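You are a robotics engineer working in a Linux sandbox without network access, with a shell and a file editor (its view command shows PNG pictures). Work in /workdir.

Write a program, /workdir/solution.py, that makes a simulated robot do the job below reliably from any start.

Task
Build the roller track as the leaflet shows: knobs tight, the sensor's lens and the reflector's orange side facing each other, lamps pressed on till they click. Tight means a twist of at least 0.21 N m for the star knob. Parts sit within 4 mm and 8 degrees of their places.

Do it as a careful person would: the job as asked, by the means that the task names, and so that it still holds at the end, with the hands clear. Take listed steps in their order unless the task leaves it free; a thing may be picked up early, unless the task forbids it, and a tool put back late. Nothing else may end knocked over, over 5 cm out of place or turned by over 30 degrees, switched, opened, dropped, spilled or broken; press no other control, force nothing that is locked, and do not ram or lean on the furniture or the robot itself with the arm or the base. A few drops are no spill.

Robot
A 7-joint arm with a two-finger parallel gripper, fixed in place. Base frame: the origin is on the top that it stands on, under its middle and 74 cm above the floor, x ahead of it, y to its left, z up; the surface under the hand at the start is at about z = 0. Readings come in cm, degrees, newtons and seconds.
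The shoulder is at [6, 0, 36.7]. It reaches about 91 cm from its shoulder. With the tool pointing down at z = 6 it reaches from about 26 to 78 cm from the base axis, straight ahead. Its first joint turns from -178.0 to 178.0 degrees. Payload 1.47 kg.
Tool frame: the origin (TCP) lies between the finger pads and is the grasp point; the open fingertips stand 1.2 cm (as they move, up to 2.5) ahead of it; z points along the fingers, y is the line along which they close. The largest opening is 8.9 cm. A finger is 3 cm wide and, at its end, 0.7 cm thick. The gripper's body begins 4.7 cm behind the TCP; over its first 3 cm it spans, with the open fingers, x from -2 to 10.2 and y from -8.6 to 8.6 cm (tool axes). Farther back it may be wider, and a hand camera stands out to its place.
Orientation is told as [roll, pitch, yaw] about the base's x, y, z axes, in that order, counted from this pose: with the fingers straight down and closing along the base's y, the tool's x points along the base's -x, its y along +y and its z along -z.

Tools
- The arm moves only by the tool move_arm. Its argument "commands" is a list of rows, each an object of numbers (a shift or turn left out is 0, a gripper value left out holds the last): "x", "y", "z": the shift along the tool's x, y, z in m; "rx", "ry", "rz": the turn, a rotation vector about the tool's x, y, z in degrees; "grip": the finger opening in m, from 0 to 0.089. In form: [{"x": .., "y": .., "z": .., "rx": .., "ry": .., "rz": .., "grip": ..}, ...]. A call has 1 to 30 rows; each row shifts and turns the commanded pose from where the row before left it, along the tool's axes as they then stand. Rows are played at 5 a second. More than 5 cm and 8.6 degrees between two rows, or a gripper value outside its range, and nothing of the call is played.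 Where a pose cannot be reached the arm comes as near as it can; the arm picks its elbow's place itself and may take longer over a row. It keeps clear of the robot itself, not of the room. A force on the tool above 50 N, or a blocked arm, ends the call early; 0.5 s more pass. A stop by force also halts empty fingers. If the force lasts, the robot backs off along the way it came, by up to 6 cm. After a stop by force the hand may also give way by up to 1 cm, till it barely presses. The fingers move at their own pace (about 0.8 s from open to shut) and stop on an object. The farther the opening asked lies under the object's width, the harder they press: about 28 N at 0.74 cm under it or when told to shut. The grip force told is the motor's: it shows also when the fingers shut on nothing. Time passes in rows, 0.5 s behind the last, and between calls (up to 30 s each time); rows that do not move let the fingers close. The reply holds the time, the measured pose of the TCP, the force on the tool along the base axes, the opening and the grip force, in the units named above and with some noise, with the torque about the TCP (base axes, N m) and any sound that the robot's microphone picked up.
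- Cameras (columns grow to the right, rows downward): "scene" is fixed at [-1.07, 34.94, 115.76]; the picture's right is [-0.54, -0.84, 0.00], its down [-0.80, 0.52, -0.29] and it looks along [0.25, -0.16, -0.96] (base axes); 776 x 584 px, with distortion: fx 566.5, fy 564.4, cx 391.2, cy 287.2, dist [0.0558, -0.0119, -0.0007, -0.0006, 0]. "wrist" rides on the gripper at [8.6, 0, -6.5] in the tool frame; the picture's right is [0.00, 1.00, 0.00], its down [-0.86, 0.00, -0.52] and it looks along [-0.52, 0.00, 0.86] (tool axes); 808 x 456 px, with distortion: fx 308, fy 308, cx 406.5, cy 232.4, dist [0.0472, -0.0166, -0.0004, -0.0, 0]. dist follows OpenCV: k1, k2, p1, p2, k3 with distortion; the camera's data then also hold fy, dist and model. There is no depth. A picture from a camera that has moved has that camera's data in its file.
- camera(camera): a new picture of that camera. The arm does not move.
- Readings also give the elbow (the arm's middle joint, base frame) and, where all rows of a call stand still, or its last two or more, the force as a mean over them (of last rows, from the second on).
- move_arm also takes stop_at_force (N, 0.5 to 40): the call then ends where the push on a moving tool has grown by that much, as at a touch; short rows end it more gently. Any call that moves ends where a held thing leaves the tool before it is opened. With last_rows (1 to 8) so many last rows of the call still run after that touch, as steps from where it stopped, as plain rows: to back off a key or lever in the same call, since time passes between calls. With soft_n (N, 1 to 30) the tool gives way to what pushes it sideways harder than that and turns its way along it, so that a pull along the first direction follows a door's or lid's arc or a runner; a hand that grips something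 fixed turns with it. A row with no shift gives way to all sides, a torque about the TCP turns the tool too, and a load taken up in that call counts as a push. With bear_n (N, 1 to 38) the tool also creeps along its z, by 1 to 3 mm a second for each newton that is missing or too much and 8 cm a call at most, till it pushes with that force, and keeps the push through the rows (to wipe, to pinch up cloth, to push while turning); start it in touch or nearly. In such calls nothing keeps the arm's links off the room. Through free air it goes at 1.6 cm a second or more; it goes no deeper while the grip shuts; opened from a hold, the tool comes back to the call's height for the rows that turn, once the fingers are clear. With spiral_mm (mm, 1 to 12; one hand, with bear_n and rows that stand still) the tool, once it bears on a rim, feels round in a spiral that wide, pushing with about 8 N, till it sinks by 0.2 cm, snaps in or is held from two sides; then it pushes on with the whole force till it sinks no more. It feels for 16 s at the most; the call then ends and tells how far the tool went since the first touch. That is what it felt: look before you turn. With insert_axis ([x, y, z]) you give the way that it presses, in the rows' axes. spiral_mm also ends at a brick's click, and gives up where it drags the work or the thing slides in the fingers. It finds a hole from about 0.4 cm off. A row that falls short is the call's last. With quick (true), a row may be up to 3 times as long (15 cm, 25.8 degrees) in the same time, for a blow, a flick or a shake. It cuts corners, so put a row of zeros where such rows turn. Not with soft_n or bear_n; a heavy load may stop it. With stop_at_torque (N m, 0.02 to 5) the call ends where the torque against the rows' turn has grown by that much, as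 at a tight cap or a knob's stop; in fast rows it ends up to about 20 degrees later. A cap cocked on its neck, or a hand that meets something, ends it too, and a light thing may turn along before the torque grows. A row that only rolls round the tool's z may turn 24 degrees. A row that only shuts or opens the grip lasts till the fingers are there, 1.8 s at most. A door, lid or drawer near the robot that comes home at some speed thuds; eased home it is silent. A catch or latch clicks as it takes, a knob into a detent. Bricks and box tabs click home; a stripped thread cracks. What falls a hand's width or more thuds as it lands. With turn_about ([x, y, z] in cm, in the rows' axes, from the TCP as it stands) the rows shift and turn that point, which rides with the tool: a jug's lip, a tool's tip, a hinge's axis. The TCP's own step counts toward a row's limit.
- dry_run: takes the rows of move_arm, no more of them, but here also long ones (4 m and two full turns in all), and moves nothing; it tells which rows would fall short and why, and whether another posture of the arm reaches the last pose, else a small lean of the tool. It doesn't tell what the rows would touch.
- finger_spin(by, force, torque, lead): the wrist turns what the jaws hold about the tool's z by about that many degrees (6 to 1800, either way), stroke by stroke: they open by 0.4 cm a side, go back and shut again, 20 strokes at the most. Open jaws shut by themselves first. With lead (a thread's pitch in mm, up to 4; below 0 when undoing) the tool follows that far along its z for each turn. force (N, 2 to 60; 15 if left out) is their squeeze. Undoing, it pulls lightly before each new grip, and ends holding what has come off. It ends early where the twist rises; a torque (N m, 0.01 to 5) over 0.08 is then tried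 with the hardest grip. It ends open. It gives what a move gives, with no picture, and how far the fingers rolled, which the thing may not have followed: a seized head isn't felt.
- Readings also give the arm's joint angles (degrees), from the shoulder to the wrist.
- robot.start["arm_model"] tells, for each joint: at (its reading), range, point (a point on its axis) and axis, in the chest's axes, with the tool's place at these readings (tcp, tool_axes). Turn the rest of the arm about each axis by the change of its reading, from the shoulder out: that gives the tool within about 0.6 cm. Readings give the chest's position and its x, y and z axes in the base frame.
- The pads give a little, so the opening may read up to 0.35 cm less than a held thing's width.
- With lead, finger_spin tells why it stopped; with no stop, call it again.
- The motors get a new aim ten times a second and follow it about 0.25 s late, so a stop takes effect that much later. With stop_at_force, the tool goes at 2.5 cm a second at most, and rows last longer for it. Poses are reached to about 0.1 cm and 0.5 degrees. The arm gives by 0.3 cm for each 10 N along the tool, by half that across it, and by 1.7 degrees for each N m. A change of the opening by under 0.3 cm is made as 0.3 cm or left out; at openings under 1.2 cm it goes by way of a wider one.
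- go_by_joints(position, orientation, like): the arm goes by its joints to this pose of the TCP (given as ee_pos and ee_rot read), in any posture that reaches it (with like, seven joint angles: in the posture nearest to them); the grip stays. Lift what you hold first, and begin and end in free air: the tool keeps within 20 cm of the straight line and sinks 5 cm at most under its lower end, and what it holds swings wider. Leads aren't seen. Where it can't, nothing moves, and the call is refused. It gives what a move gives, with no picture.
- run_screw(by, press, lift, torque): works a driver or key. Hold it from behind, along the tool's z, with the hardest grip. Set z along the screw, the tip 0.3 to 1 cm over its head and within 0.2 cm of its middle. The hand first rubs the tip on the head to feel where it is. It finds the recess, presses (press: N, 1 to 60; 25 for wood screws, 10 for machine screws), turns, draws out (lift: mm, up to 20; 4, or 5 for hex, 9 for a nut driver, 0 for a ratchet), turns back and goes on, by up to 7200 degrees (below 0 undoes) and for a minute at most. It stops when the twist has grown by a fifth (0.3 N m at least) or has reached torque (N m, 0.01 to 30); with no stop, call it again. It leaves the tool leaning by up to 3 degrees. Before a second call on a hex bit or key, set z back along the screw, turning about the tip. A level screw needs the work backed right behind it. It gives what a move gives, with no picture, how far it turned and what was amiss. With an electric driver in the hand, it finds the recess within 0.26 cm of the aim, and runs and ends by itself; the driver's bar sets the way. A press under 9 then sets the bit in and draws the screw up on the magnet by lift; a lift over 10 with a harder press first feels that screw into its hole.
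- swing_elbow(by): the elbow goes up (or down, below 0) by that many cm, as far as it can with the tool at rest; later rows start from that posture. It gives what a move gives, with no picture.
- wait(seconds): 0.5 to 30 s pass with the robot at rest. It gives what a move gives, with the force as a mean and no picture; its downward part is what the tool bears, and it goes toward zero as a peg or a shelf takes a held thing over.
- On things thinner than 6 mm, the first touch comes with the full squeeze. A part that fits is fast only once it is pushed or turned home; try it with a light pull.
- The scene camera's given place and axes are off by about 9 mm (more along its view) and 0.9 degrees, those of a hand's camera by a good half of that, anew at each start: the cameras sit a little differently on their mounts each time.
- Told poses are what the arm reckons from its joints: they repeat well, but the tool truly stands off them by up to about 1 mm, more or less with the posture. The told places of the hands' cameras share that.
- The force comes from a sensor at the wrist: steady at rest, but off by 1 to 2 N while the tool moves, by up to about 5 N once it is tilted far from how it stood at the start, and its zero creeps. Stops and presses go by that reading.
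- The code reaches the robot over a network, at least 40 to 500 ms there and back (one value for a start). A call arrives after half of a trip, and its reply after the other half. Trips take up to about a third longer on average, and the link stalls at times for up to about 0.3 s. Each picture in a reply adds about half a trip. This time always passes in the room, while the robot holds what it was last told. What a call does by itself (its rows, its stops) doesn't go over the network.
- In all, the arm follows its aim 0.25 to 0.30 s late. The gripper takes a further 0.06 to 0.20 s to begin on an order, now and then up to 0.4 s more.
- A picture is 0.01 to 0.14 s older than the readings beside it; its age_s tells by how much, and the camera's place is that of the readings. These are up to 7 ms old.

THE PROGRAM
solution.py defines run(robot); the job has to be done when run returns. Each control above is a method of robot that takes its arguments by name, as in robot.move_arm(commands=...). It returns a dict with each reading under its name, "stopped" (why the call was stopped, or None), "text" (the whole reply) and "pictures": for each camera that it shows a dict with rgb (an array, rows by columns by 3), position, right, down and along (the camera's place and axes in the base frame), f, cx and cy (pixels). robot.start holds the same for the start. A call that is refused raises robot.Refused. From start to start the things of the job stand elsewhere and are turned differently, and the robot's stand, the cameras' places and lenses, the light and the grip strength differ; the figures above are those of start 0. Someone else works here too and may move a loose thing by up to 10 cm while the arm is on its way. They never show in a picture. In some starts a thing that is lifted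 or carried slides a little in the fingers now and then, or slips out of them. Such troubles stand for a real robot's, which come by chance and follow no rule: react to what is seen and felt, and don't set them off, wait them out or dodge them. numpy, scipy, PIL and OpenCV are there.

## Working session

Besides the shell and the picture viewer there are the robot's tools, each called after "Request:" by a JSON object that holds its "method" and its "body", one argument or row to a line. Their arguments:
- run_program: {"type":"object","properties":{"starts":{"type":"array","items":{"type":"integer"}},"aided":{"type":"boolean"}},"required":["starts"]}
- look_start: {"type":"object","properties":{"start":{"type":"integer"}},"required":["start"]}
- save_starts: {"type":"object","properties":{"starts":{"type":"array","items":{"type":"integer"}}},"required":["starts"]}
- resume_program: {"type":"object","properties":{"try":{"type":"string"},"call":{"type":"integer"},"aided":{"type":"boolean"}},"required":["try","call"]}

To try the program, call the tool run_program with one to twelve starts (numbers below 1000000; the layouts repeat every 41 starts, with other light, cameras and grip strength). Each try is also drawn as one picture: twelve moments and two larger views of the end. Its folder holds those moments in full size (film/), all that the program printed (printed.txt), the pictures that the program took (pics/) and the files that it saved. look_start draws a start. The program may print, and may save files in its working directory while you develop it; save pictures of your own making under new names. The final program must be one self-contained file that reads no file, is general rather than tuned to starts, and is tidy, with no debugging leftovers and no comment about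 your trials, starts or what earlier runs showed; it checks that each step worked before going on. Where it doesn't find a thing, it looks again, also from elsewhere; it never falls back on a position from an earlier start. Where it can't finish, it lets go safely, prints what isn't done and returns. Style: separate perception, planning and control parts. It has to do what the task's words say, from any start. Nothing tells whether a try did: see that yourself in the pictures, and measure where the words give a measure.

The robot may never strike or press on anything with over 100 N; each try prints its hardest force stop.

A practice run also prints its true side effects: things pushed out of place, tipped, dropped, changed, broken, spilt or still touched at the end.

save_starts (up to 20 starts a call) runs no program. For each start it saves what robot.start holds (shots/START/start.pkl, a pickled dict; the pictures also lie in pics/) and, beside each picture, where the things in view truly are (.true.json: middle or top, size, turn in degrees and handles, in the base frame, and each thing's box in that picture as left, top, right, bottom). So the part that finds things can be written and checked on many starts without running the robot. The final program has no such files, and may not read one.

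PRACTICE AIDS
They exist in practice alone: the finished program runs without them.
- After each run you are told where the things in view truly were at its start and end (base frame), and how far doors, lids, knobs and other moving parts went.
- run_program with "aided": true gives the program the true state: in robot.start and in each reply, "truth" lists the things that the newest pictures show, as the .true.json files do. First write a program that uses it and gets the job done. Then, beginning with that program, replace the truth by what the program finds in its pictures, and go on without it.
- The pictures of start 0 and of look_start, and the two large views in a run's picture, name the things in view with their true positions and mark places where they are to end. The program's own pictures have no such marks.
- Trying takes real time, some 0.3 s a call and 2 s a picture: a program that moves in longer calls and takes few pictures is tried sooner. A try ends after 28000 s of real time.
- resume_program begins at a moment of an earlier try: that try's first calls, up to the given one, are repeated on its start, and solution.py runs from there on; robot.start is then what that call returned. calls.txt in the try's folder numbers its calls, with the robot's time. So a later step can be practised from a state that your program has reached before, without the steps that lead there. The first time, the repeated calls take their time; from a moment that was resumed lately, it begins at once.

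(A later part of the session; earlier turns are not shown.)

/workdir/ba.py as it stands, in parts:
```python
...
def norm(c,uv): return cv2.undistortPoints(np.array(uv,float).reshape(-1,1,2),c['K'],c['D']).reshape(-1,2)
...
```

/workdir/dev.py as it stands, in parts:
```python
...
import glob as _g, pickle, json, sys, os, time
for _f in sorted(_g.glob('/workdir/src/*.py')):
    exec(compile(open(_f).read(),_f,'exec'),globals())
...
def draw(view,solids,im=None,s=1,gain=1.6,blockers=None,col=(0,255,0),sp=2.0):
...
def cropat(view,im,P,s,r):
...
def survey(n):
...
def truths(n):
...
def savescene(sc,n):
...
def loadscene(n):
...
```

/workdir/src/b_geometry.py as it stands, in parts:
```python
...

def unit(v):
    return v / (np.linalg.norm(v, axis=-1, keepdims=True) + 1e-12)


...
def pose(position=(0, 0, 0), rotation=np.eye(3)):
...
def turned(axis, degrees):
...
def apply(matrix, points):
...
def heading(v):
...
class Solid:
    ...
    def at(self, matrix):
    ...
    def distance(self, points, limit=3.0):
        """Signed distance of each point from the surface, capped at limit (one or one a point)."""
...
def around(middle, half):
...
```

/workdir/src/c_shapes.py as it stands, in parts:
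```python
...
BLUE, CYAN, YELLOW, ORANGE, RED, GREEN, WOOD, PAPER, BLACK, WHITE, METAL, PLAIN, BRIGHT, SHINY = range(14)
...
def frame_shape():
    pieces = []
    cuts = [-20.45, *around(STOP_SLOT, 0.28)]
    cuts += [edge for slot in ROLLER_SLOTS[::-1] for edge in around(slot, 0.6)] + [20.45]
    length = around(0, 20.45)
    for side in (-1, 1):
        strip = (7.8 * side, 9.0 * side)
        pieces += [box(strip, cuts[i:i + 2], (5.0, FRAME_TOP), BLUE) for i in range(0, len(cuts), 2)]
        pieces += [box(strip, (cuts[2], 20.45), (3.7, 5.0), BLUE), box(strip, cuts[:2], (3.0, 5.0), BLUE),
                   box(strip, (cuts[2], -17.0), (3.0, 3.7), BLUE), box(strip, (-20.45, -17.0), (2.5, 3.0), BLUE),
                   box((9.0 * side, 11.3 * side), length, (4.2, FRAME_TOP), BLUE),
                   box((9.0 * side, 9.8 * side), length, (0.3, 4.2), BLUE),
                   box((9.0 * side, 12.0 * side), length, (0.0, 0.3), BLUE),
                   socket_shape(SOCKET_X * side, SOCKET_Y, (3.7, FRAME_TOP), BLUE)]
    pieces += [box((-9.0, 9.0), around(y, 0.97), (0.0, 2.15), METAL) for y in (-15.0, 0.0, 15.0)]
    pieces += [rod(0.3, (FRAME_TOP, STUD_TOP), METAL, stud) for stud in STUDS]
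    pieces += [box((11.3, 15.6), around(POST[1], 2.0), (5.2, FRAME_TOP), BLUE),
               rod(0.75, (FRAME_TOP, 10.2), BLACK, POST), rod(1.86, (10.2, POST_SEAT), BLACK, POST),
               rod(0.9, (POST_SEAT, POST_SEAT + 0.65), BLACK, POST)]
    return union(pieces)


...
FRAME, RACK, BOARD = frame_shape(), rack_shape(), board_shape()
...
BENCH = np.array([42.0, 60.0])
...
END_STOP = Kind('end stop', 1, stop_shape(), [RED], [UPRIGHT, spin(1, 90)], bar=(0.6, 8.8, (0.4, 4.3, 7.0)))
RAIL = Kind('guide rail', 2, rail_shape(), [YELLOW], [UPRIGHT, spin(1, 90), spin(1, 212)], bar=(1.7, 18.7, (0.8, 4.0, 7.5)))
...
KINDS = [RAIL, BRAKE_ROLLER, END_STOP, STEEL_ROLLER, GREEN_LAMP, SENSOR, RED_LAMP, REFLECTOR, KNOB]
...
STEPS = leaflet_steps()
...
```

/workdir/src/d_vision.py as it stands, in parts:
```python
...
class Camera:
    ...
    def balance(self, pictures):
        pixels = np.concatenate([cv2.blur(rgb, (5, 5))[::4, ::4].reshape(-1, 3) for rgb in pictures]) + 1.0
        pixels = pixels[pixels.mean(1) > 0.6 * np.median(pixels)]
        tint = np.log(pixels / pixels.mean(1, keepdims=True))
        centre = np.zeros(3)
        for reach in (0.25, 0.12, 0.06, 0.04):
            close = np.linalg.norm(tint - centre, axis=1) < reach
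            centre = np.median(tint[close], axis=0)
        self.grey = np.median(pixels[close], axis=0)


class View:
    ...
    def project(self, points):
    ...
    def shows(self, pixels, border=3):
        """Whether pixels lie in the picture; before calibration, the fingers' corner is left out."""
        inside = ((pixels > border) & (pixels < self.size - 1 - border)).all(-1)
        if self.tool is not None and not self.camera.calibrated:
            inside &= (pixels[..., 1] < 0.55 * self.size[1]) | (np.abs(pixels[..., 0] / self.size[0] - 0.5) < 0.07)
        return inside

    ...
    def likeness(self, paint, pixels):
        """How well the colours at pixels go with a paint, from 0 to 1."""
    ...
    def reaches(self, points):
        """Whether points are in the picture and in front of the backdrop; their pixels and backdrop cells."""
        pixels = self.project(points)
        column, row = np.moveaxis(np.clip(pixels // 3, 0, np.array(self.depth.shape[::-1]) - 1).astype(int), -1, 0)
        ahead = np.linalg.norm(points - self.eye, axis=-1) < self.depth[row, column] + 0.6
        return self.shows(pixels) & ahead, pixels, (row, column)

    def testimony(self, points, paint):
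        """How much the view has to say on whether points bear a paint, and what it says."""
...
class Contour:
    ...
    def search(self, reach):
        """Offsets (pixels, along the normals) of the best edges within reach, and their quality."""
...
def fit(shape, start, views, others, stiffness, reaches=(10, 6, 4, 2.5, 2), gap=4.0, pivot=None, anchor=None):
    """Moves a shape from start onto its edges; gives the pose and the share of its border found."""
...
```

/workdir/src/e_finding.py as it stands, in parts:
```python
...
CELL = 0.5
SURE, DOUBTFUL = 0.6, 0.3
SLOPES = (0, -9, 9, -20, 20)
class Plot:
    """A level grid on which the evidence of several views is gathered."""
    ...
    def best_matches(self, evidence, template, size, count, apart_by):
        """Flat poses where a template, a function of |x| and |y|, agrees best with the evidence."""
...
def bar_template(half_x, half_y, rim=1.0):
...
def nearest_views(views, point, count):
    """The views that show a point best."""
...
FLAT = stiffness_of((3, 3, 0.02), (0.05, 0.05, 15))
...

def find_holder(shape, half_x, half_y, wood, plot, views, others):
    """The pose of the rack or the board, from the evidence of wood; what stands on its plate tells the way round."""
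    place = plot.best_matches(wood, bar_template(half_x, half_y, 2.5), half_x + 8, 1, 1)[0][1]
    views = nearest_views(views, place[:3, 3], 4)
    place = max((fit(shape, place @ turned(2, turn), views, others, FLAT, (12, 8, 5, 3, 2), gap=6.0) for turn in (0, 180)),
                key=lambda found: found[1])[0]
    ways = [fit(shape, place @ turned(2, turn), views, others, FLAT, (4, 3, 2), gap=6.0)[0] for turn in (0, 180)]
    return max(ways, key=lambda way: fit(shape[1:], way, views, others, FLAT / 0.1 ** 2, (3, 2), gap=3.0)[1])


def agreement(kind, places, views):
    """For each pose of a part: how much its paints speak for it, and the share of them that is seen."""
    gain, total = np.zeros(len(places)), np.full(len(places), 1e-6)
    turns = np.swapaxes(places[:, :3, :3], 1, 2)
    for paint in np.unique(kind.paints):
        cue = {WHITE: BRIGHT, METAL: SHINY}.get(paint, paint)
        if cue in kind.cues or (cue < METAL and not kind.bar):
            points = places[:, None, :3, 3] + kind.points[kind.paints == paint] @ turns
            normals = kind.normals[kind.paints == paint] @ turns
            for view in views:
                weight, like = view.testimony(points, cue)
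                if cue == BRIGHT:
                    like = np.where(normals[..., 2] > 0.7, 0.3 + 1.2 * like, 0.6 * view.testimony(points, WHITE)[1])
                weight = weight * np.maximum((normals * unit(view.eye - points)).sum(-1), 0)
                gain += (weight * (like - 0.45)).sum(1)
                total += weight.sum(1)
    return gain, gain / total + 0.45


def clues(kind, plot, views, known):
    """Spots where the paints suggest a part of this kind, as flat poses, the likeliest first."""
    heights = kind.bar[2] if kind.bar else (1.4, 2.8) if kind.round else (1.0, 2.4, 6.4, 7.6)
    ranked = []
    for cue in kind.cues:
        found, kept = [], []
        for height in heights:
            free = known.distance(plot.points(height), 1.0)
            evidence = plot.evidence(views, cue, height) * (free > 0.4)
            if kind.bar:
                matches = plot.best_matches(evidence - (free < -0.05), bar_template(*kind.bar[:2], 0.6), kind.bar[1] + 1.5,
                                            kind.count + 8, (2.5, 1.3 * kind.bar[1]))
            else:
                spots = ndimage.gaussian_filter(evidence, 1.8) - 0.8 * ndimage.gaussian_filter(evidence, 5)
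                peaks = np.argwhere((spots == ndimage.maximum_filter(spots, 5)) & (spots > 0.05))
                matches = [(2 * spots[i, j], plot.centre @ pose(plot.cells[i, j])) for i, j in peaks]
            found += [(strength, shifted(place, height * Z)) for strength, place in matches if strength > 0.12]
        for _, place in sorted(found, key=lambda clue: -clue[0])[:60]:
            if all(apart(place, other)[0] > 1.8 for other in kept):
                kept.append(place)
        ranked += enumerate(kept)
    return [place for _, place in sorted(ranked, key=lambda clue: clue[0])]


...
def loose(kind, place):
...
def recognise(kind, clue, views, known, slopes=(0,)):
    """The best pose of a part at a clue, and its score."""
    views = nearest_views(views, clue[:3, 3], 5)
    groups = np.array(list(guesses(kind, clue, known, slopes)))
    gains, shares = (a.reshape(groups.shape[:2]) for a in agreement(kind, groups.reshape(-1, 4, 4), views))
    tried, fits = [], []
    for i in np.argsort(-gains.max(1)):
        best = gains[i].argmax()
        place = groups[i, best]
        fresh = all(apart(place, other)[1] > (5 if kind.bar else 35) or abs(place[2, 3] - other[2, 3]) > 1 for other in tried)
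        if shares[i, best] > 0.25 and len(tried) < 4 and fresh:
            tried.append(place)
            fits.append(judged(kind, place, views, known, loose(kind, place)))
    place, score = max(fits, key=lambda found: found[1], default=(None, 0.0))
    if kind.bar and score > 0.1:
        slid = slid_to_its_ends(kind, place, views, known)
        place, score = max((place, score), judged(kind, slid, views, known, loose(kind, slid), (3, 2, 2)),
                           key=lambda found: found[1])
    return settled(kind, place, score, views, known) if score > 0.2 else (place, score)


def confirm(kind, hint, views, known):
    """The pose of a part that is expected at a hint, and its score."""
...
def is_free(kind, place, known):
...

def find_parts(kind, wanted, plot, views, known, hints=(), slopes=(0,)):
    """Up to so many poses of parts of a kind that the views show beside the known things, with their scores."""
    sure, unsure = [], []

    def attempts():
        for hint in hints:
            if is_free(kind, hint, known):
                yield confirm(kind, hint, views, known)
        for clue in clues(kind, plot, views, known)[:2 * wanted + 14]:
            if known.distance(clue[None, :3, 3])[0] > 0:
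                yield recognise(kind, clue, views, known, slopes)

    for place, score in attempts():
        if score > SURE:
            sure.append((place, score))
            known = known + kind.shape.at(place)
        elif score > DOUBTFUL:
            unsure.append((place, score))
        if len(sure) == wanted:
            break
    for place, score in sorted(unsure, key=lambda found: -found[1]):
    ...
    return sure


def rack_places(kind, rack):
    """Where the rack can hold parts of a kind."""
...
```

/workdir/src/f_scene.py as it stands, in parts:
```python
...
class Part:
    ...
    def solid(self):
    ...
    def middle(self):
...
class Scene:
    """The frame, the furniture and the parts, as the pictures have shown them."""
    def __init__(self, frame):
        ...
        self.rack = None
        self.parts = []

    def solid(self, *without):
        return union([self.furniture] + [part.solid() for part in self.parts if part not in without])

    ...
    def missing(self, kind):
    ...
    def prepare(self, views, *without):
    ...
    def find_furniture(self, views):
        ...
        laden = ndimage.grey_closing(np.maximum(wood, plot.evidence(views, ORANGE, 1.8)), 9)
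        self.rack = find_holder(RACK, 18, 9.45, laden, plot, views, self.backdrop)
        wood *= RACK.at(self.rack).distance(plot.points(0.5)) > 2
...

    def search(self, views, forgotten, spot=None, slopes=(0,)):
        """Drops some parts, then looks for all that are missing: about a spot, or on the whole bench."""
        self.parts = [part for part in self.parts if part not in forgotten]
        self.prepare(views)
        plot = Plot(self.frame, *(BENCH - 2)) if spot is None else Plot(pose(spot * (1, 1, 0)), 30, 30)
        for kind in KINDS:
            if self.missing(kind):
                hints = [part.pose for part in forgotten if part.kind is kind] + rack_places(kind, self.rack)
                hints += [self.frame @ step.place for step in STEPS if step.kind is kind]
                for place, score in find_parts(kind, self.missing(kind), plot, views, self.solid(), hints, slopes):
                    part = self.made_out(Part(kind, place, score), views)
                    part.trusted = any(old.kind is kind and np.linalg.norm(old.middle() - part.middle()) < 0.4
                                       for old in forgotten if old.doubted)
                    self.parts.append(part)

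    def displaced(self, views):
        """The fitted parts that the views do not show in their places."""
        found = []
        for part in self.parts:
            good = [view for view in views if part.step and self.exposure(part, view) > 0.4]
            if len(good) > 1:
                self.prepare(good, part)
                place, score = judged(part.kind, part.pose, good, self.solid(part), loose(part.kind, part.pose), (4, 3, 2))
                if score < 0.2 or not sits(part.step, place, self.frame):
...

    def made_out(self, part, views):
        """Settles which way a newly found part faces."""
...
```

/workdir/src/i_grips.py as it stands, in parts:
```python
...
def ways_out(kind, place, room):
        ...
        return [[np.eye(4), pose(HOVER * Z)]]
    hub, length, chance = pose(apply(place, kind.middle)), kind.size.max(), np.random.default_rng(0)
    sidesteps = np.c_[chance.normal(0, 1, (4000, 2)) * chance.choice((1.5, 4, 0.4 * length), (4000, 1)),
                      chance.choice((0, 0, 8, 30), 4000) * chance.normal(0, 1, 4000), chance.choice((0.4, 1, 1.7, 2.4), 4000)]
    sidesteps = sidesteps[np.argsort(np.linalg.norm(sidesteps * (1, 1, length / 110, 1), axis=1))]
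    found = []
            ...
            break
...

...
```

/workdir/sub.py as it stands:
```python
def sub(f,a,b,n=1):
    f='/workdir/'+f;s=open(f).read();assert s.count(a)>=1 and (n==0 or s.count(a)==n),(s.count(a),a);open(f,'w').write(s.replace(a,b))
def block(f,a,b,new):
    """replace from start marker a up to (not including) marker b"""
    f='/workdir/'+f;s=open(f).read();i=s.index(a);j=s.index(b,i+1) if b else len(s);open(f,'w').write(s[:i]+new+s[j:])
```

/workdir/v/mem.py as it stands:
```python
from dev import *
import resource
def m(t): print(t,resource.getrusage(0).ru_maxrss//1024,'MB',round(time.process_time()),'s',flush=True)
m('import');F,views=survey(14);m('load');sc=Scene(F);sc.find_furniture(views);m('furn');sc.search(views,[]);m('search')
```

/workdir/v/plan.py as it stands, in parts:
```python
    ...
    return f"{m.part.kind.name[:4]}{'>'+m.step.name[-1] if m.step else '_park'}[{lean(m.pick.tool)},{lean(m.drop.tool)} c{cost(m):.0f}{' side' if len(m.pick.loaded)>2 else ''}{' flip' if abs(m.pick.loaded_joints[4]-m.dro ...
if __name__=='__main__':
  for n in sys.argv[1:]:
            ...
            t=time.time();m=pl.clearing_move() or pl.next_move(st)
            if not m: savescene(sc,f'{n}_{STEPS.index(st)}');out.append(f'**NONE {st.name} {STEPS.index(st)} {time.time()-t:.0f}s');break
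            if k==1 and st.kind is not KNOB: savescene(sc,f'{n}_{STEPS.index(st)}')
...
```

```bash
cd /workdir; python3 - <<'EOF'
from sub import *
sub('src/b_geometry.py','''def unit(v):
    return v / (np.linalg.norm(v, axis=-1, keepdims=True) + 1e-12)
''','''def dot(a, b):
    return np.einsum('...i,...i', a, b)


def length(v):
    return np.sqrt(dot(v, v))


def unit(v):
    return v / (length(v)[..., None] + 1e-12)
''')
sub('src/d_vision.py','''        inside = ((pixels > border) & (pixels < self.size - 1 - border)).all(-1)
        if self.tool is not None and not self.camera.calibrated:
            inside &= (pixels[..., 1] < 0.55 * self.size[1]) | (np.abs(pixels[..., 0] / self.size[0] - 0.5) < 0.07)
''','''        column, row, (width, height) = pixels[..., 0], pixels[..., 1], self.size
        inside = (column > border) & (column < width - 1 - border) & (row > border) & (row < height - 1 - border)
        if self.tool is not None and not self.camera.calibrated:
            inside &= (row < 0.55 * height) | (np.abs(column / width - 0.5) < 0.07)
''')
sub('src/d_vision.py','''        column, row = np.moveaxis(np.clip(pixels // 3, 0, np.array(self.depth.shape[::-1]) - 1).astype(int), -1, 0)
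''','''        row, column = (np.clip(pixels[..., 1 - i] / 3, 0, size - 1).astype(int) for i, size in enumerate(self.depth.shape))
''')
block('src/e_finding.py','def agreement','def clues','''def agreement(kind, places, views, thinning=1):
    """For each pose of a part: how much its paints speak for it, and the share of them that is seen."""
    gain, total = np.zeros(len(places)), np.full(len(places), 1e-6)
    turns = np.swapaxes(places[:, :3, :3], 1, 2)
    for paint in np.unique(kind.paints):
        cue = {WHITE: BRIGHT, METAL: SHINY}.get(paint, paint)
        if cue in kind.cues or (cue < METAL and not kind.bar):
            chosen = np.nonzero(kind.paints == paint)[0][::thinning]
            points, normals = places[:, None, :3, 3] + kind.points[chosen] @ turns, kind.normals[chosen] @ turns
            for view in views:
                frontal = dot(normals, unit(view.eye - points))
                near_side = np.nonzero(frontal > 0)
                if len(near_side[0]):
                    weight, like = view.testimony(points[near_side], cue)
                    if cue == BRIGHT:
                        shaded = 0.6 * view.likeness(WHITE, view.project(points[near_side]))
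                        like = np.where(normals[near_side][:, 2] > 0.7, 0.3 + 1.2 * like, shaded)
                    weight = weight * frontal[near_side]
                    gain += np.bincount(near_side[0], weight * (like - 0.45), len(places))
                    total += np.bincount(near_side[0], weight, len(places))
    return gain, gain / total + 0.45


''')
sub('src/e_finding.py','groups.reshape(-1, 4, 4), views))','groups.reshape(-1, 4, 4), views, 3))')
import re,glob
for f in glob.glob('src/*.py'):
    s=open(f).read()
    s=s.replace('length = around(0, 20.45)','whole = around(0, 20.45)').replace(', length, (',', whole, (')
    s=s.replace('hub, length, chance','hub, extent, chance').replace('0.4 * length','0.4 * extent').replace('length / 110','extent / 110')
    # np.linalg.norm(x, axis=last) -> length(x)
    out='';i=0
    while True:
        j=s.find('np.linalg.norm(',i)
        if j<0: out+=s[i:];break
        k=j+15;d=1
        while d: d+={'(':1,')':-1}.get(s[k],0);k+=1
        inner=re.sub(r', axis=-?\d$','',s[j+15:k-1]);out+=s[i:j]+'length('+inner+')';i=k
    open(f,'w').write(out)
EOF
grep -n "\blength\b" src/*.py | grep -v "length(" | cut -c1-150; ./py v/mem.py
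cat > v/all.sh <<'EOF'
cd /workdir; S=$1; shift; L=${@:-$(seq 0 29)}; A=""; B=""; i=0; for n in $L; do if [ $((i%2)) = 0 ]; then A="$A $n"; else B="$B $n"; fi; i=$((i+1)); done
./py $S $A > v/o1 2>&1 & ./py $S $B > v/o2 2>&1; wait; cat v/o1 v/o2
EOF
cat > v/det.py <<'EOF'
from dev import *
def report(n,sc,t):
    tr=truths(n);out=[]
    for kind in KINDS:
        tk=[np.array(x['centre']) for x in tr if kind.name.split()[-1] in x['name'] and kind.name[:5] in x['name']+kind.name[:5]*(not kind.bar)]
        res=[]
        for p in sc.loose(kind):
            d=min((length(p.middle()-x) for x in tk),default=9)
            if p.score<.6 or .35<d<3 or (d>=3 and len(tk)>=kind.count): res.append(f'{p.score:.2f}'+(f'({d:.1f})' if d<3 else f'(?{p.middle().round().astype(int)})'))
        lost=[x.round().astype(int) for x in tk if all(length(p.middle()-x)>3 for q in [0] for p in sc.loose() if p.kind.name[-4:]==kind.name[-4:])]
        if res or sc.missing(kind) or lost: out.append(f"{kind.name[:6]} {'**' if sc.missing(kind) else ''}{' '.join(res).replace('0.','.')}{' LOST'+str(lost).replace('array','') if lost else ''}")
    print(n,' | '.join(out),f'{time.time()-t:.0f}s',flush=True)
def detect(n):
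    F,views=survey(n);t=time.time();sc=Scene(F);sc.find_furniture(views);sc.search(views,[]);report(n,sc,t);return sc
if __name__=='__main__':
    for n in map(int,sys.argv[1:]): savescene(detect(n),n)
EOF
bash v/all.sh v/det.py | sort -n
```

```text
src/c_shapes.py:126:    A round part turns into itself about its own z; a long one has a bar (half width, half length,
import 86 MB 0 s
load 113 MB 0 s
furn 232 MB 3 s
search 311 MB 21 s
                                                                         ~~~~~~~~~^^^^^^^^^^
                                              ~~~~~~^^^
                        ~~~~~~~~^^
                        ~~~~~~~~~~^^^^^^^^^^^^^^^^^^^^^^^^^^^^^^^^^^^^^^^^^^^^^^^^^^^^^^^^^^^^^^^^^^^^
                   ~~~^^^^^^^^^^^^^^^^^^^^^^^^^^^^^^^^^^^^^^^^^^^^^^^^^^^^^^^^^^^^^^^^^^^^^^^^^^^^^^^^^^^^^^^^^^^^
                ~~~~~~^^^^^^^^^^^^^^^^^^^^^^^^^^^^^^^^^^^^^^^^^^^^^^^
          ~~~~~~~~~^^^^^^^^^^^^^^^^^^^^^^^^^^^^^^^^^^
    F,views=survey(n);t=time.time();sc=Scene(F);sc.find_furniture(views);sc.search(views,[]);report(n,sc,t);return sc
    fits.append(judged(kind, place, views, known, loose(kind, place)))
    for n in map(int,sys.argv[1:]): savescene(detect(n),n)
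    for place, score in attempts():
    for place, score in find_parts(kind, self.missing(kind), plot, views, self.solid(), hints, slopes):
    place, edges = fit(kind.shape, place, views, known, stiffness, reaches, 4.0 if kind.bar else 2.5, kind.middle)
    rows = np.concatenate([contour.rows(here[:3, 3]) for contour in contours])
    yield recognise(kind, clue, views, known, slopes)
  File "/workdir/src/d_vision.py", line 252, in fit
  File "/workdir/src/e_finding.py", line 185, in judged
  File "/workdir/src/e_finding.py", line 234, in recognise
  File "/workdir/src/e_finding.py", line 266, in attempts
  File "/workdir/src/e_finding.py", line 268, in find_parts
  File "/workdir/src/f_scene.py", line 101, in search
  File "/workdir/v/det.py", line 14, in detect
  File "/workdir/v/det.py", line 16, in <module>
0 end st .55(.2) | sensor .54(.2) 20s
Traceback (most recent call last):
ValueError: need at least one array to concatenate
1 end st .72(.4) 15s
2 end st .47(.4) | red la .60(?[ 43 -36   3]) | reflec ** LOST[([ 28, -31,   5])] 21s
3 end st .56(.2) 17s
4 green  .60(?[  1 -49   3]) | star k .51(?[-26 -13   2]) 15s
5  14s
7 end st .57(.0) 17s
9 reflec .27(?[ 13 -29   2]) LOST[([ 16, -31,   4])] 15s
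11 brake  .35(.1) | end st .60(.1) | sensor .54(.1) 20s
13  15s
15 star k .71(.4) 11s
17 guide   LOST[([ 44, -17,   1])] | end st .47(.1) | red la .67(?[ 38 -40   2]) | star k .57(.6) 24s
19 brake  .41(.2) | end st .59(.1) 18s
21 brake  ** LOST[([15, 53,  1])] | end st .59(.1) | sensor .53(.1) 17s
23 end st .49(.2) | steel  .45(?[26 -2  4]) LOST[([-4, 40,  1])] | sensor .49(.1) 18s
25 guide   LOST[([ 44, -40,   1])] | end st .51(.1) | red la .69(?[ 42 -29   3]) | reflec .50(.1) 23s
27 end st .31(.4) | steel  .58(.1) | reflec .52(.1) 22s
29 reflec .59(.1) 12s
```

```bash
cd /workdir; python3 - <<'EOF'
from sub import *
sub('src/e_finding.py','''    views = nearest_views(views, clue[:3, 3], 5)
    groups''','''    views = nearest_views(views, clue[:3, 3], 5)
    if not views:
        return clue, 0.0
    groups''')
sub('src/d_vision.py','''        rows = np.concatenate([contour.rows(here[:3, 3]) for contour in contours])
        if len(rows) < 8:
            return start, 0.0
''','''        if sum(len(contour.points) for contour in contours) < 8:
            return start, 0.0
        rows = np.concatenate([contour.rows(here[:3, 3]) for contour in contours])
''')
EOF
cat > v/crop.py <<'EOF'
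from dev import *
# args: n,x,y,z,r ...
rows=[]
for a in sys.argv[1:]:
    n,x,y,z,r=map(float,a.split(','));n=int(n);F,views=survey(n);sc=loadscene(n);P=np.array([x,y,z]);sc.prepare(views)
    row=[]
    for v in nearest_views(views,P,4):
        s=150/(r*308/length(v.eye-P));near=[p for p in sc.parts if p.solid().distance(P[None],40)[0]<r]
        im=draw(v,[p.solid() for p in near],s=s,blockers=sc.furniture,sp=5,gain=130/v.camera.grey.mean());row.append(cropat(v,im,P,s,150))
    row+=[row[0]*0]*(4-len(row));rows.append(np.hstack(row))
cv2.imwrite('v/a.png',np.vstack(rows))
EOF
(bash v/all.sh v/det.py 6 8 10 12 14 16 18 20 22 24 26 28 | sort -n); ./py v/crop.py 2,28,-31,5,9 9,16,-31,4,9 21,15,53,1,12 23,-4,40,1,14
```

```text
6 steel  .66(.4) | star k .58(.7) 16s
8  11s
10  16s
12 green  .55(?[ 26 -31   3]) 13s
14 end st .39(.1) | reflec .55(.1) 19s
16 end st .43(.0) 19s
18 end st .52(.1) 18s
20 end st .56(.1) | red la .82(?[ 54 -37   2]) | reflec .59(.0) 13s
22 end st .50(.2) | sensor .54(?[ 23 -38   5]) | red la .57(?[ 30 -14   2]) 16s
24 end st .49(.1) | reflec ** 21s
26 steel  .55(.6) 19s
28 end st .49(.2) 11s
```

View /workdir/v/a.png

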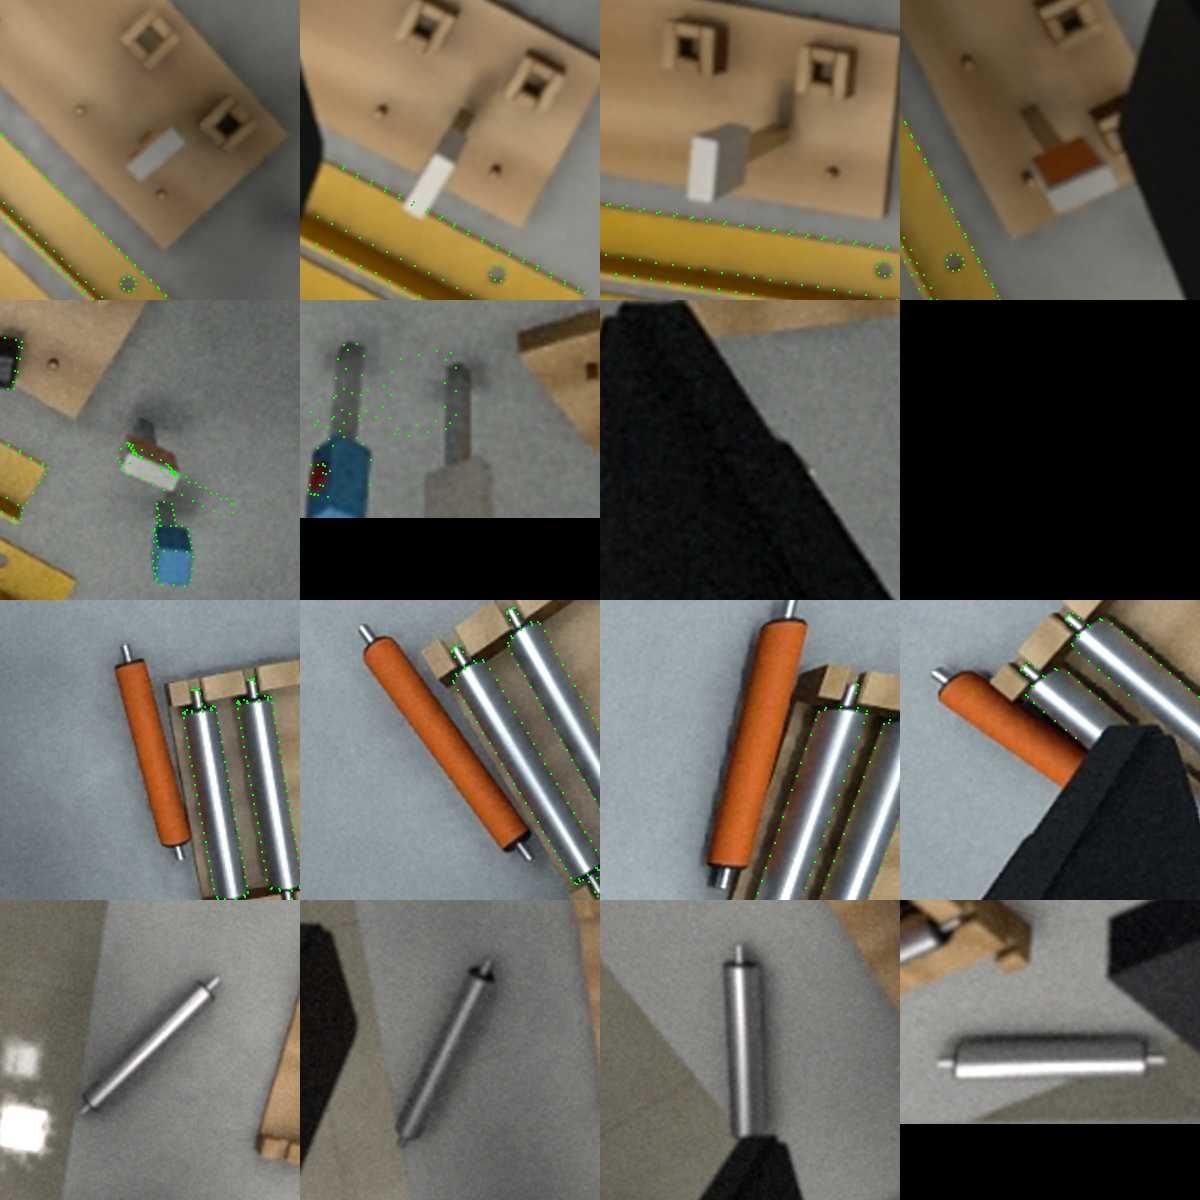

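```bash
cd /workdir; cat > v/trace.py <<'EOF'
from dev import *
for a in sys.argv[1:]:
    n,k,x,y,z=a.split(',');n=int(n);P=np.array([x,y,z],float);kind=[K for K in KINDS if K.name.startswith(k)][0]
    F,views=survey(n);sc=loadscene(n);sc.parts=[p for p in sc.parts if not (p.kind is kind and (p.score<.6 or length(p.middle()-P)<6)) and KINDS.index(p.kind)<=KINDS.index(kind)];sc.prepare(views);known=sc.solid()
    cl=clues(kind,Plot(F,*(BENCH-2)),views,known);print(a,len(cl),'clues; rack',sc.rack[:2,3],round(heading(sc.rack[:3,0])))
    for i,c in enumerate(cl):
        if length((c[:3,3]-P)[:2])<(12 if kind.bar else 4):
            pl,s=recognise(kind,c,views,known);print('  ',i,c[:3,3],round(heading(c[:3,1])),'->',apply(pl,kind.middle),round(pl[2,2],2),round(float(s),2),'paints',agreement(kind,pl[None],nearest_views(views,P,5))[1].round(2))
EOF
./py v/trace.py 2,refl,28,-31,5 9,refl,16,-31,4 21,brake,15,53,1 23,steel,-4,40,1 24,refl,29.8,-30.2,5 17,guide,44,-17,1 25,guide,44,-40,1
```

```text
2,refl,28,-31,5 64 clues; rack [37.74 43.62] 3
   22 [ 27.53 -31.43   7.6 ] 90 -> [ 28.19 -31.19   5.2 ] 1.0 0.62 paints [0.56]
   31 [ 29.03 -31.43   7.6 ] 90 -> [ 28.2  -31.19   5.2 ] 1.0 0.62 paints [0.56]
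   35 [ 25.53 -31.93   2.4 ] 90 -> [ 27.14 -30.96   5.34] 1.0 0.08 paints [0.36]
9,refl,16,-31,4 61 clues; rack [32.83 47.72] 12
   8 [ 16.07 -30.95   7.6 ] 90 -> [ 12.62 -29.3    1.58] 0.08 0.43 paints [0.44]
   47 [ 14.57 -29.45   2.4 ] 90 -> [ 12.43 -28.42   1.58] 0.0 0.2 paints [0.5]
21,brake,15,53,1 37 clues; rack [32.39 48.36] 180
   0 [17.   51.99  4.51] 96 -> [15.24 51.68  1.34] 0.0 0.0 paints [0.82]
   1 [15.5  53.49  1.26] 96 -> [15.12 52.92  1.24] 0.01 0.0 paints [0.85]
   2 [16.   48.99  2.41] 96 -> [15.41 49.34  1.27] -0.01 0.0 paints [0.68]Traceback (most recent call last):
  File "/workdir/v/trace.py", line 8, in <module>
    pl,s=recognise(kind,c,views,known);print('  ',i,c[:3,3],round(heading(c[:3,1])),'->',apply(pl,kind.middle),round(pl[2,2],2),round(float(s),2),'paints',agreement(kind,pl[None],nearest_views(views,P,5))[1].round(2))
                                                                                         ~~~~~^^^^^^^^^^^^^^^^
  File "/workdir/src/b_geometry.py", line 53, in apply
    return np.asarray(points, float) @ matrix[:3, :3].T + matrix[:3, 3]
                                       ~~~~~~^^^^^^^^
TypeError: 'NoneType' object is not subscriptable
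```

```bash
cd /workdir; python3 - <<'EOF'
from sub import *
sub('src/e_finding.py','default=(None, 0.0))','default=(clue, 0.0))')
EOF
./py v/trace.py 23,steel,-4,40,1 24,refl,29.8,-30.2,5 17,guide,44,-17,1 25,guide,44,-40,1; ./py v/crop.py 24,29.8,-30.2,5,9 17,44,-17,1,25 25,44,-40,1,25 4,-26,-13,2,9
```

```text
23,steel,-4,40,1 49 clues; rack [26.2 41.2] -2
   4 [-3.05 42.05  2.39] -129 -> [-4.07 40.57  3.01] 0.07 0.27 paints [0.65]
   36 [-3.55 41.55  4.49] -123 -> [-4.43 40.1   1.25] 0.0 0.74 paints [0.92]
   44 [-3.55 42.05  6.99] -123 -> [-4.49 40.14  1.25] -0.0 0.58 paints [0.91]
24,refl,29.8,-30.2,5 61 clues; rack [25.84 41.9 ] 6
   16 [ 29.93 -30.     7.6 ] 90 -> [ 29.7 -30.2   5.2] 1.0 0.69 paints [0.61]
   56 [ 28.93 -33.01   6.4 ] 90 -> [ 29.11 -30.66   5.11] 1.0 0.14 paints [0.52]
17,guide,44,-17,1 30 clues; rack [28.37 44.51] -9
   0 [ 43.55 -15.96   0.8 ] -180 -> [ 43.57 -16.93   1.19] 1.0 0.59 paints [0.55]
   1 [ 36.06 -22.98   0.8 ] -180 -> [ 35.55 -22.92   1.18] 1.0 0.78 paints [0.56]
   2 [ 37.05 -17.98   4.  ] -180 -> [ 37.97 -17.1    1.15] 1.0 0.46 paints [0.51]
   3 [ 44.06 -19.46   0.8 ] -165 -> [ 43.97 -20.46   1.45] 0.98 0.12 paints [0.5]
   4 [ 36.06 -18.98   0.8 ] -165 -> [ 35.49 -20.43   1.83] 0.03 0.11 paints [0.49]
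   5 [ 36.56 -20.48   4.  ] -168 -> [ 36.03 -19.85   0.24] -0.81 0.12 paints [0.47]
   6 [ 42.05 -15.47   4.  ] -168 -> [ 42.35 -16.7    1.8 ] -0.02 0.07 paints [0.42]
   7 [ 37.06 -22.98   4.  ] -180 -> [ 35.57 -22.94   1.19] 1.0 0.6 paints [0.57]
   8 [ 41.55 -12.97   4.  ] -180 -> [ 41.75 -14.58   1.48] 0.2 0.21 paints [0.46]
   13 [ 50.06 -20.45   0.8 ] -162 -> [ 49.75 -19.3    1.3 ] 1.0 0.05 paints [0.41]
   14 [ 49.06 -20.46   4.  ] 171 -> [ 49.34 -18.89   4.16] -0.87 0.04 paints [0.36]
   15 [ 38.05 -14.47   7.5 ] -180 -> [ 37.86 -16.62  -0.13] -0.72 0.14 paints [0.51]
   16 [ 39.55 -16.97   7.5 ] 168 -> [ 39.23 -18.05   1.81] 0.04 0.04 paints [0.37]
   17 [ 37.06 -21.48   7.5 ] -171 -> [ 36.8  -21.74   1.68] 1.0 0.11 paints [0.49]
   18 [ 35.06 -18.98   7.5 ] -153 -> [ 34.36 -17.93   1.31] 1.0 0.04 paints [0.32]
   20 [ 38.54 -11.47   7.5 ] -168 -> [ 38.44 -10.98   8.68] 1.0 0.0 paints [0.07]
   24 [ 37.56 -23.97   7.5 ] -168 -> [ 37.18 -22.6    1.31] 1.0 0.05 paints [0.4]
   25 [39.04 -7.47  4.  ] 90 -> [39.54 -7.47  5.18] 1.0 0.0 paints [0.19]
   26 [ 50.07 -25.45   4.  ] 153 -> [ 50.74 -24.49   1.33] 1.0 0.01 paints [0.32]
   27 [38.04 -8.97  7.5 ] -180 -> [38.04 -8.47  8.68] 1.0 0.0 paints [0.02]
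   28 [ 47.56 -24.46   7.5 ] 135 -> [ 47.92 -24.1    8.68] 1.0 0.0 paints [0.19]
25,guide,44,-40,1 30 clues; rack [34.96 48.34] 0
   0 [ 43.99 -40.51   0.79] 177 -> [ 43.51 -40.9    0.24] -0.85 0.49 paints [0.73]
   2 [ 44.49 -39.51   3.99] 177 -> [ 43.37 -40.92   0.24] -0.85 0.48 paints [0.69]
   3 [ 43.49 -43.01   0.79] -174 -> [ 43.65 -41.48   1.21] 0.99 0.15 paints [0.64]
   4 [ 44.99 -37.01   3.99] -180 -> [ 44.   -39.05   3.5 ] 0.99 0.14 paints [0.5]
   5 [ 34.99 -37.52   0.79] 168 -> [ 37.99 -40.24   1.19] 1.0 0.48 paints [0.6]
   6 [ 53.99 -38.51   0.79] -171 -> [ 54.17 -40.34   0.4 ] -0.82 0.1 paints [0.58]
   12 [ 40.99 -34.52   3.99] 162 -> [ 40.41 -35.84   3.89] 1.0 0.02 paints [0.25]
   14 [ 43.49 -42.01   3.99] -171 -> [ 43.06 -40.93   3.48] -0.07 0.08 paints [0.56]
   17 [ 44.98 -32.51   7.49] 156 -> [ 45.19 -32.06   8.67] 1.0 0.0 paints [0.09]
   18 [ 55.49 -43.     3.99] 159 -> [ 55.43 -43.07   0.28] -0.84 0.06 paints [0.48]
   20 [ 42.99 -34.52   7.49] -180 -> [ 42.87 -35.91   7.28] -0.21 0.05 paints [0.2]
   21 [ 43.49 -37.51   7.49] -171 -> [ 43.8  -39.4    0.21] -0.82 0.09 paints [0.51]
   23 [ 48.98 -31.51   7.49] 168 -> [ 49.09 -31.02   8.67] 1.0 0.0 paints [0.]
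   24 [ 40.99 -41.52   7.49] 174 -> [ 43.38 -40.92   0.24] -0.85 0.48 paints [0.69]
   29 [ 46.99 -39.51   7.49] -168 -> [ 47.27 -40.87   1.68] -0.02 0.07 paints [0.52]
```

View /workdir/v/a.png

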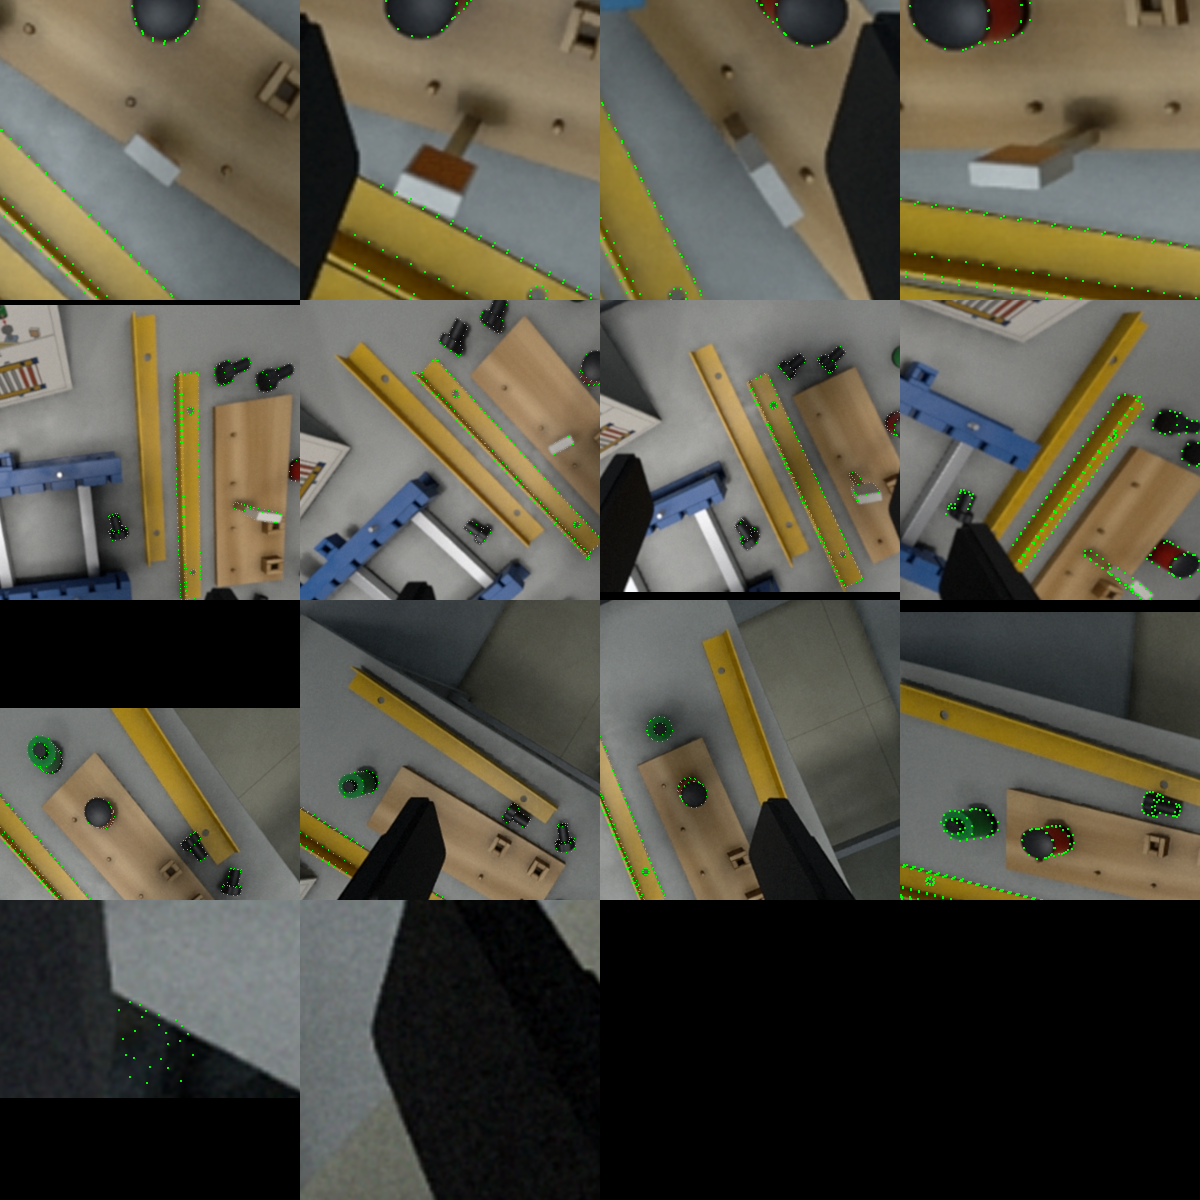

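```bash
cd /workdir; python3 - <<'EOF'
from sub import *
block('src/e_finding.py','def find_parts','def rack_places','''def find_parts(kind, wanted, plot, views, known, hints, slopes, credible):
    """Up to so many credible poses of parts of a kind that the views show beside the known things, with their scores."""
    sure, unsure = [], []

    def best():
        found, taken = list(sure), known
        for place, score in sorted(unsure, key=lambda candidate: -candidate[1]):
            if len(found) < wanted and is_free(kind, place, taken):
                found.append((place, score))
                taken = taken + kind.shape.at(place)
        return found

    def attempts():
        for hint in hints:
            if is_free(kind, hint, known):
                yield confirm(kind, hint, views, known)
        for rank, clue in enumerate(clues(kind, plot, views, known)[:2 * wanted + 40]):
            if rank > 2 * wanted + 10 and sum(score > LIKELY for _, score in best()) == wanted:
                break
            if known.distance(clue[None, :3, 3])[0] > 0:
                yield recognise(kind, clue, views, known, slopes)

    for place, score in attempts():
        if credible(kind, place, score) and is_free(kind, place, known):
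            (sure if score > SURE else unsure).append((place, score))
            known = known + kind.shape.at(place) if score > SURE else known
        if len(sure) == wanted:
            break
    return best()


''')
sub('src/e_finding.py','SURE, DOUBTFUL = 0.6, 0.3','SURE, LIKELY, DOUBTFUL = 0.6, 0.46, 0.3')
sub('src/e_finding.py','len(tried) < 4 and fresh','len(tried) < (9 if kind is RAIL else 4) and fresh')
block('src/e_finding.py','def find_holder','def agreement','''def find_holder(shape, half_x, half_y, wood, plot, views, others, telltale=None):
    """The pose of the rack or the board, from the evidence of wood; what stands on its plate tells the way round."""
    place = plot.best_matches(wood, bar_template(half_x, half_y, 2.5), half_x + 8, 1, 1)[0][1]
    views = nearest_views(views, place[:3, 3], 4)
    place = max((fit(shape, place @ turned(2, turn), views, others, FLAT, (12, 8, 5, 3, 2), gap=6.0) for turn in (0, 180)),
                key=lambda found: found[1])[0]
    ways = [fit(shape, place @ turned(2, turn), views, others, FLAT, (4, 3, 2), gap=6.0)[0] for turn in (0, 180)]

    def merit(way):
        details = fit(shape[1:], way, views, others, FLAT / 0.1 ** 2, (3, 2), gap=3.0)[1]
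        return details + (agreement(telltale, np.array(rack_places(telltale, way)), views)[1].max() / 2 if telltale else 0)

    return max(ways, key=merit)


''')
sub('src/f_scene.py','laden, plot, views, self.backdrop)','laden, plot, views, self.backdrop, END_STOP)')
sub('src/f_scene.py','''        self.parts = []

''','''        self.parts = []
        self.blanks = []

''')
block('src/f_scene.py','    def search(self','    def displaced','''    def search(self, views, forgotten, spot=None, slopes=(0,)):
        """Drops some parts, then looks for all that are missing: closely about a spot, or on the whole bench."""
        self.parts = [part for part in self.parts if part not in forgotten]
        self.prepare(views)
        plot = Plot(self.frame, *(BENCH - 2)) if spot is None else Plot(pose(spot * (1, 1, 0)), 30, 30)

        def credible(kind, place, score):
            """A spot that was found blank once needs strong evidence; if it keeps coming up, it is believed."""
            middle = apply(place, kind.middle)
            blanks = sum(other is kind and length(blank - middle) < 3 for other, blank in self.blanks)
            return score > (DOUBTFUL if blanks > 1 else SURE if blanks else DOUBTFUL if spot is None else LIKELY)

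        for kind in filter(self.missing, KINDS):
            hints = [part.pose for part in forgotten if part.kind is kind] + rack_places(kind, self.rack)
            hints += [self.frame @ step.place for step in STEPS if step.kind is kind]
            for place, score in find_parts(kind, self.missing(kind), plot, views, self.solid(), hints, slopes, credible):
                part = self.made_out(Part(kind, place, score), views)
                part.verified = spot is not None and length(part.middle() - spot) < 15 or part.score > SURE
                part.trusted = any(old.kind is kind and length(old.middle() - part.middle()) < 0.4
                                   for old in forgotten if old.doubted)
                self.parts.append(part)

''')
EOF
cat > v/furn.py <<'EOF'
from dev import *
for n in map(int,sys.argv[1:]):
    F,views=survey(n);sc=Scene(F);sc.find_furniture(views)
    st=[x['centre'] for x in truths(n) if 'stop' in x['name']][0]
    print(n,round(float(length(rack_places(END_STOP,sc.rack)[0][:3,3]-st)),2),end=' | ',flush=True)
    b=sc.furniture[len(sc.furniture)-len(BOARD):];P=b.centre[0];v=nearest_views(views,P,1)[0];s=100/(17*308/length(v.eye-P))*1.0
    cv2.imwrite(f'v/b{n}.png',cropat(v,draw(v,[b[1:]],s=s*1.1,sp=2,gain=130/v.camera.grey.mean()),P,s*1.1,110))
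EOF
bash v/all.sh v/furn.py; ./py -c "
import cv2,numpy as np
cv2.imwrite('v/a.png',np.vstack([np.hstack([cv2.imread(f'v/b{6*r+c}.png') for c in range(6)]) for r in range(5)]))"
```

```text
0 0.16 | 2 0.16 | 4 0.2 | 6 0.26 | 8 0.15 | 10 0.07 | 12 0.09 | 14 0.07 | 16 0.15 | 18 0.13 | 20 0.18 | 22 0.13 | 24 0.26 | 26 0.05 | 28 0.2 | 1 0.19 | 3 0.27 | 5 0.23 | 7 0.13 | 9 0.17 | 11 0.08 | 13 0.15 | 15 0.16 | 17 0.18 | 19 0.18 | 21 36.11 | 23 0.23 | 25 0.21 | 27 0.16 | 29 0.21 | 
```

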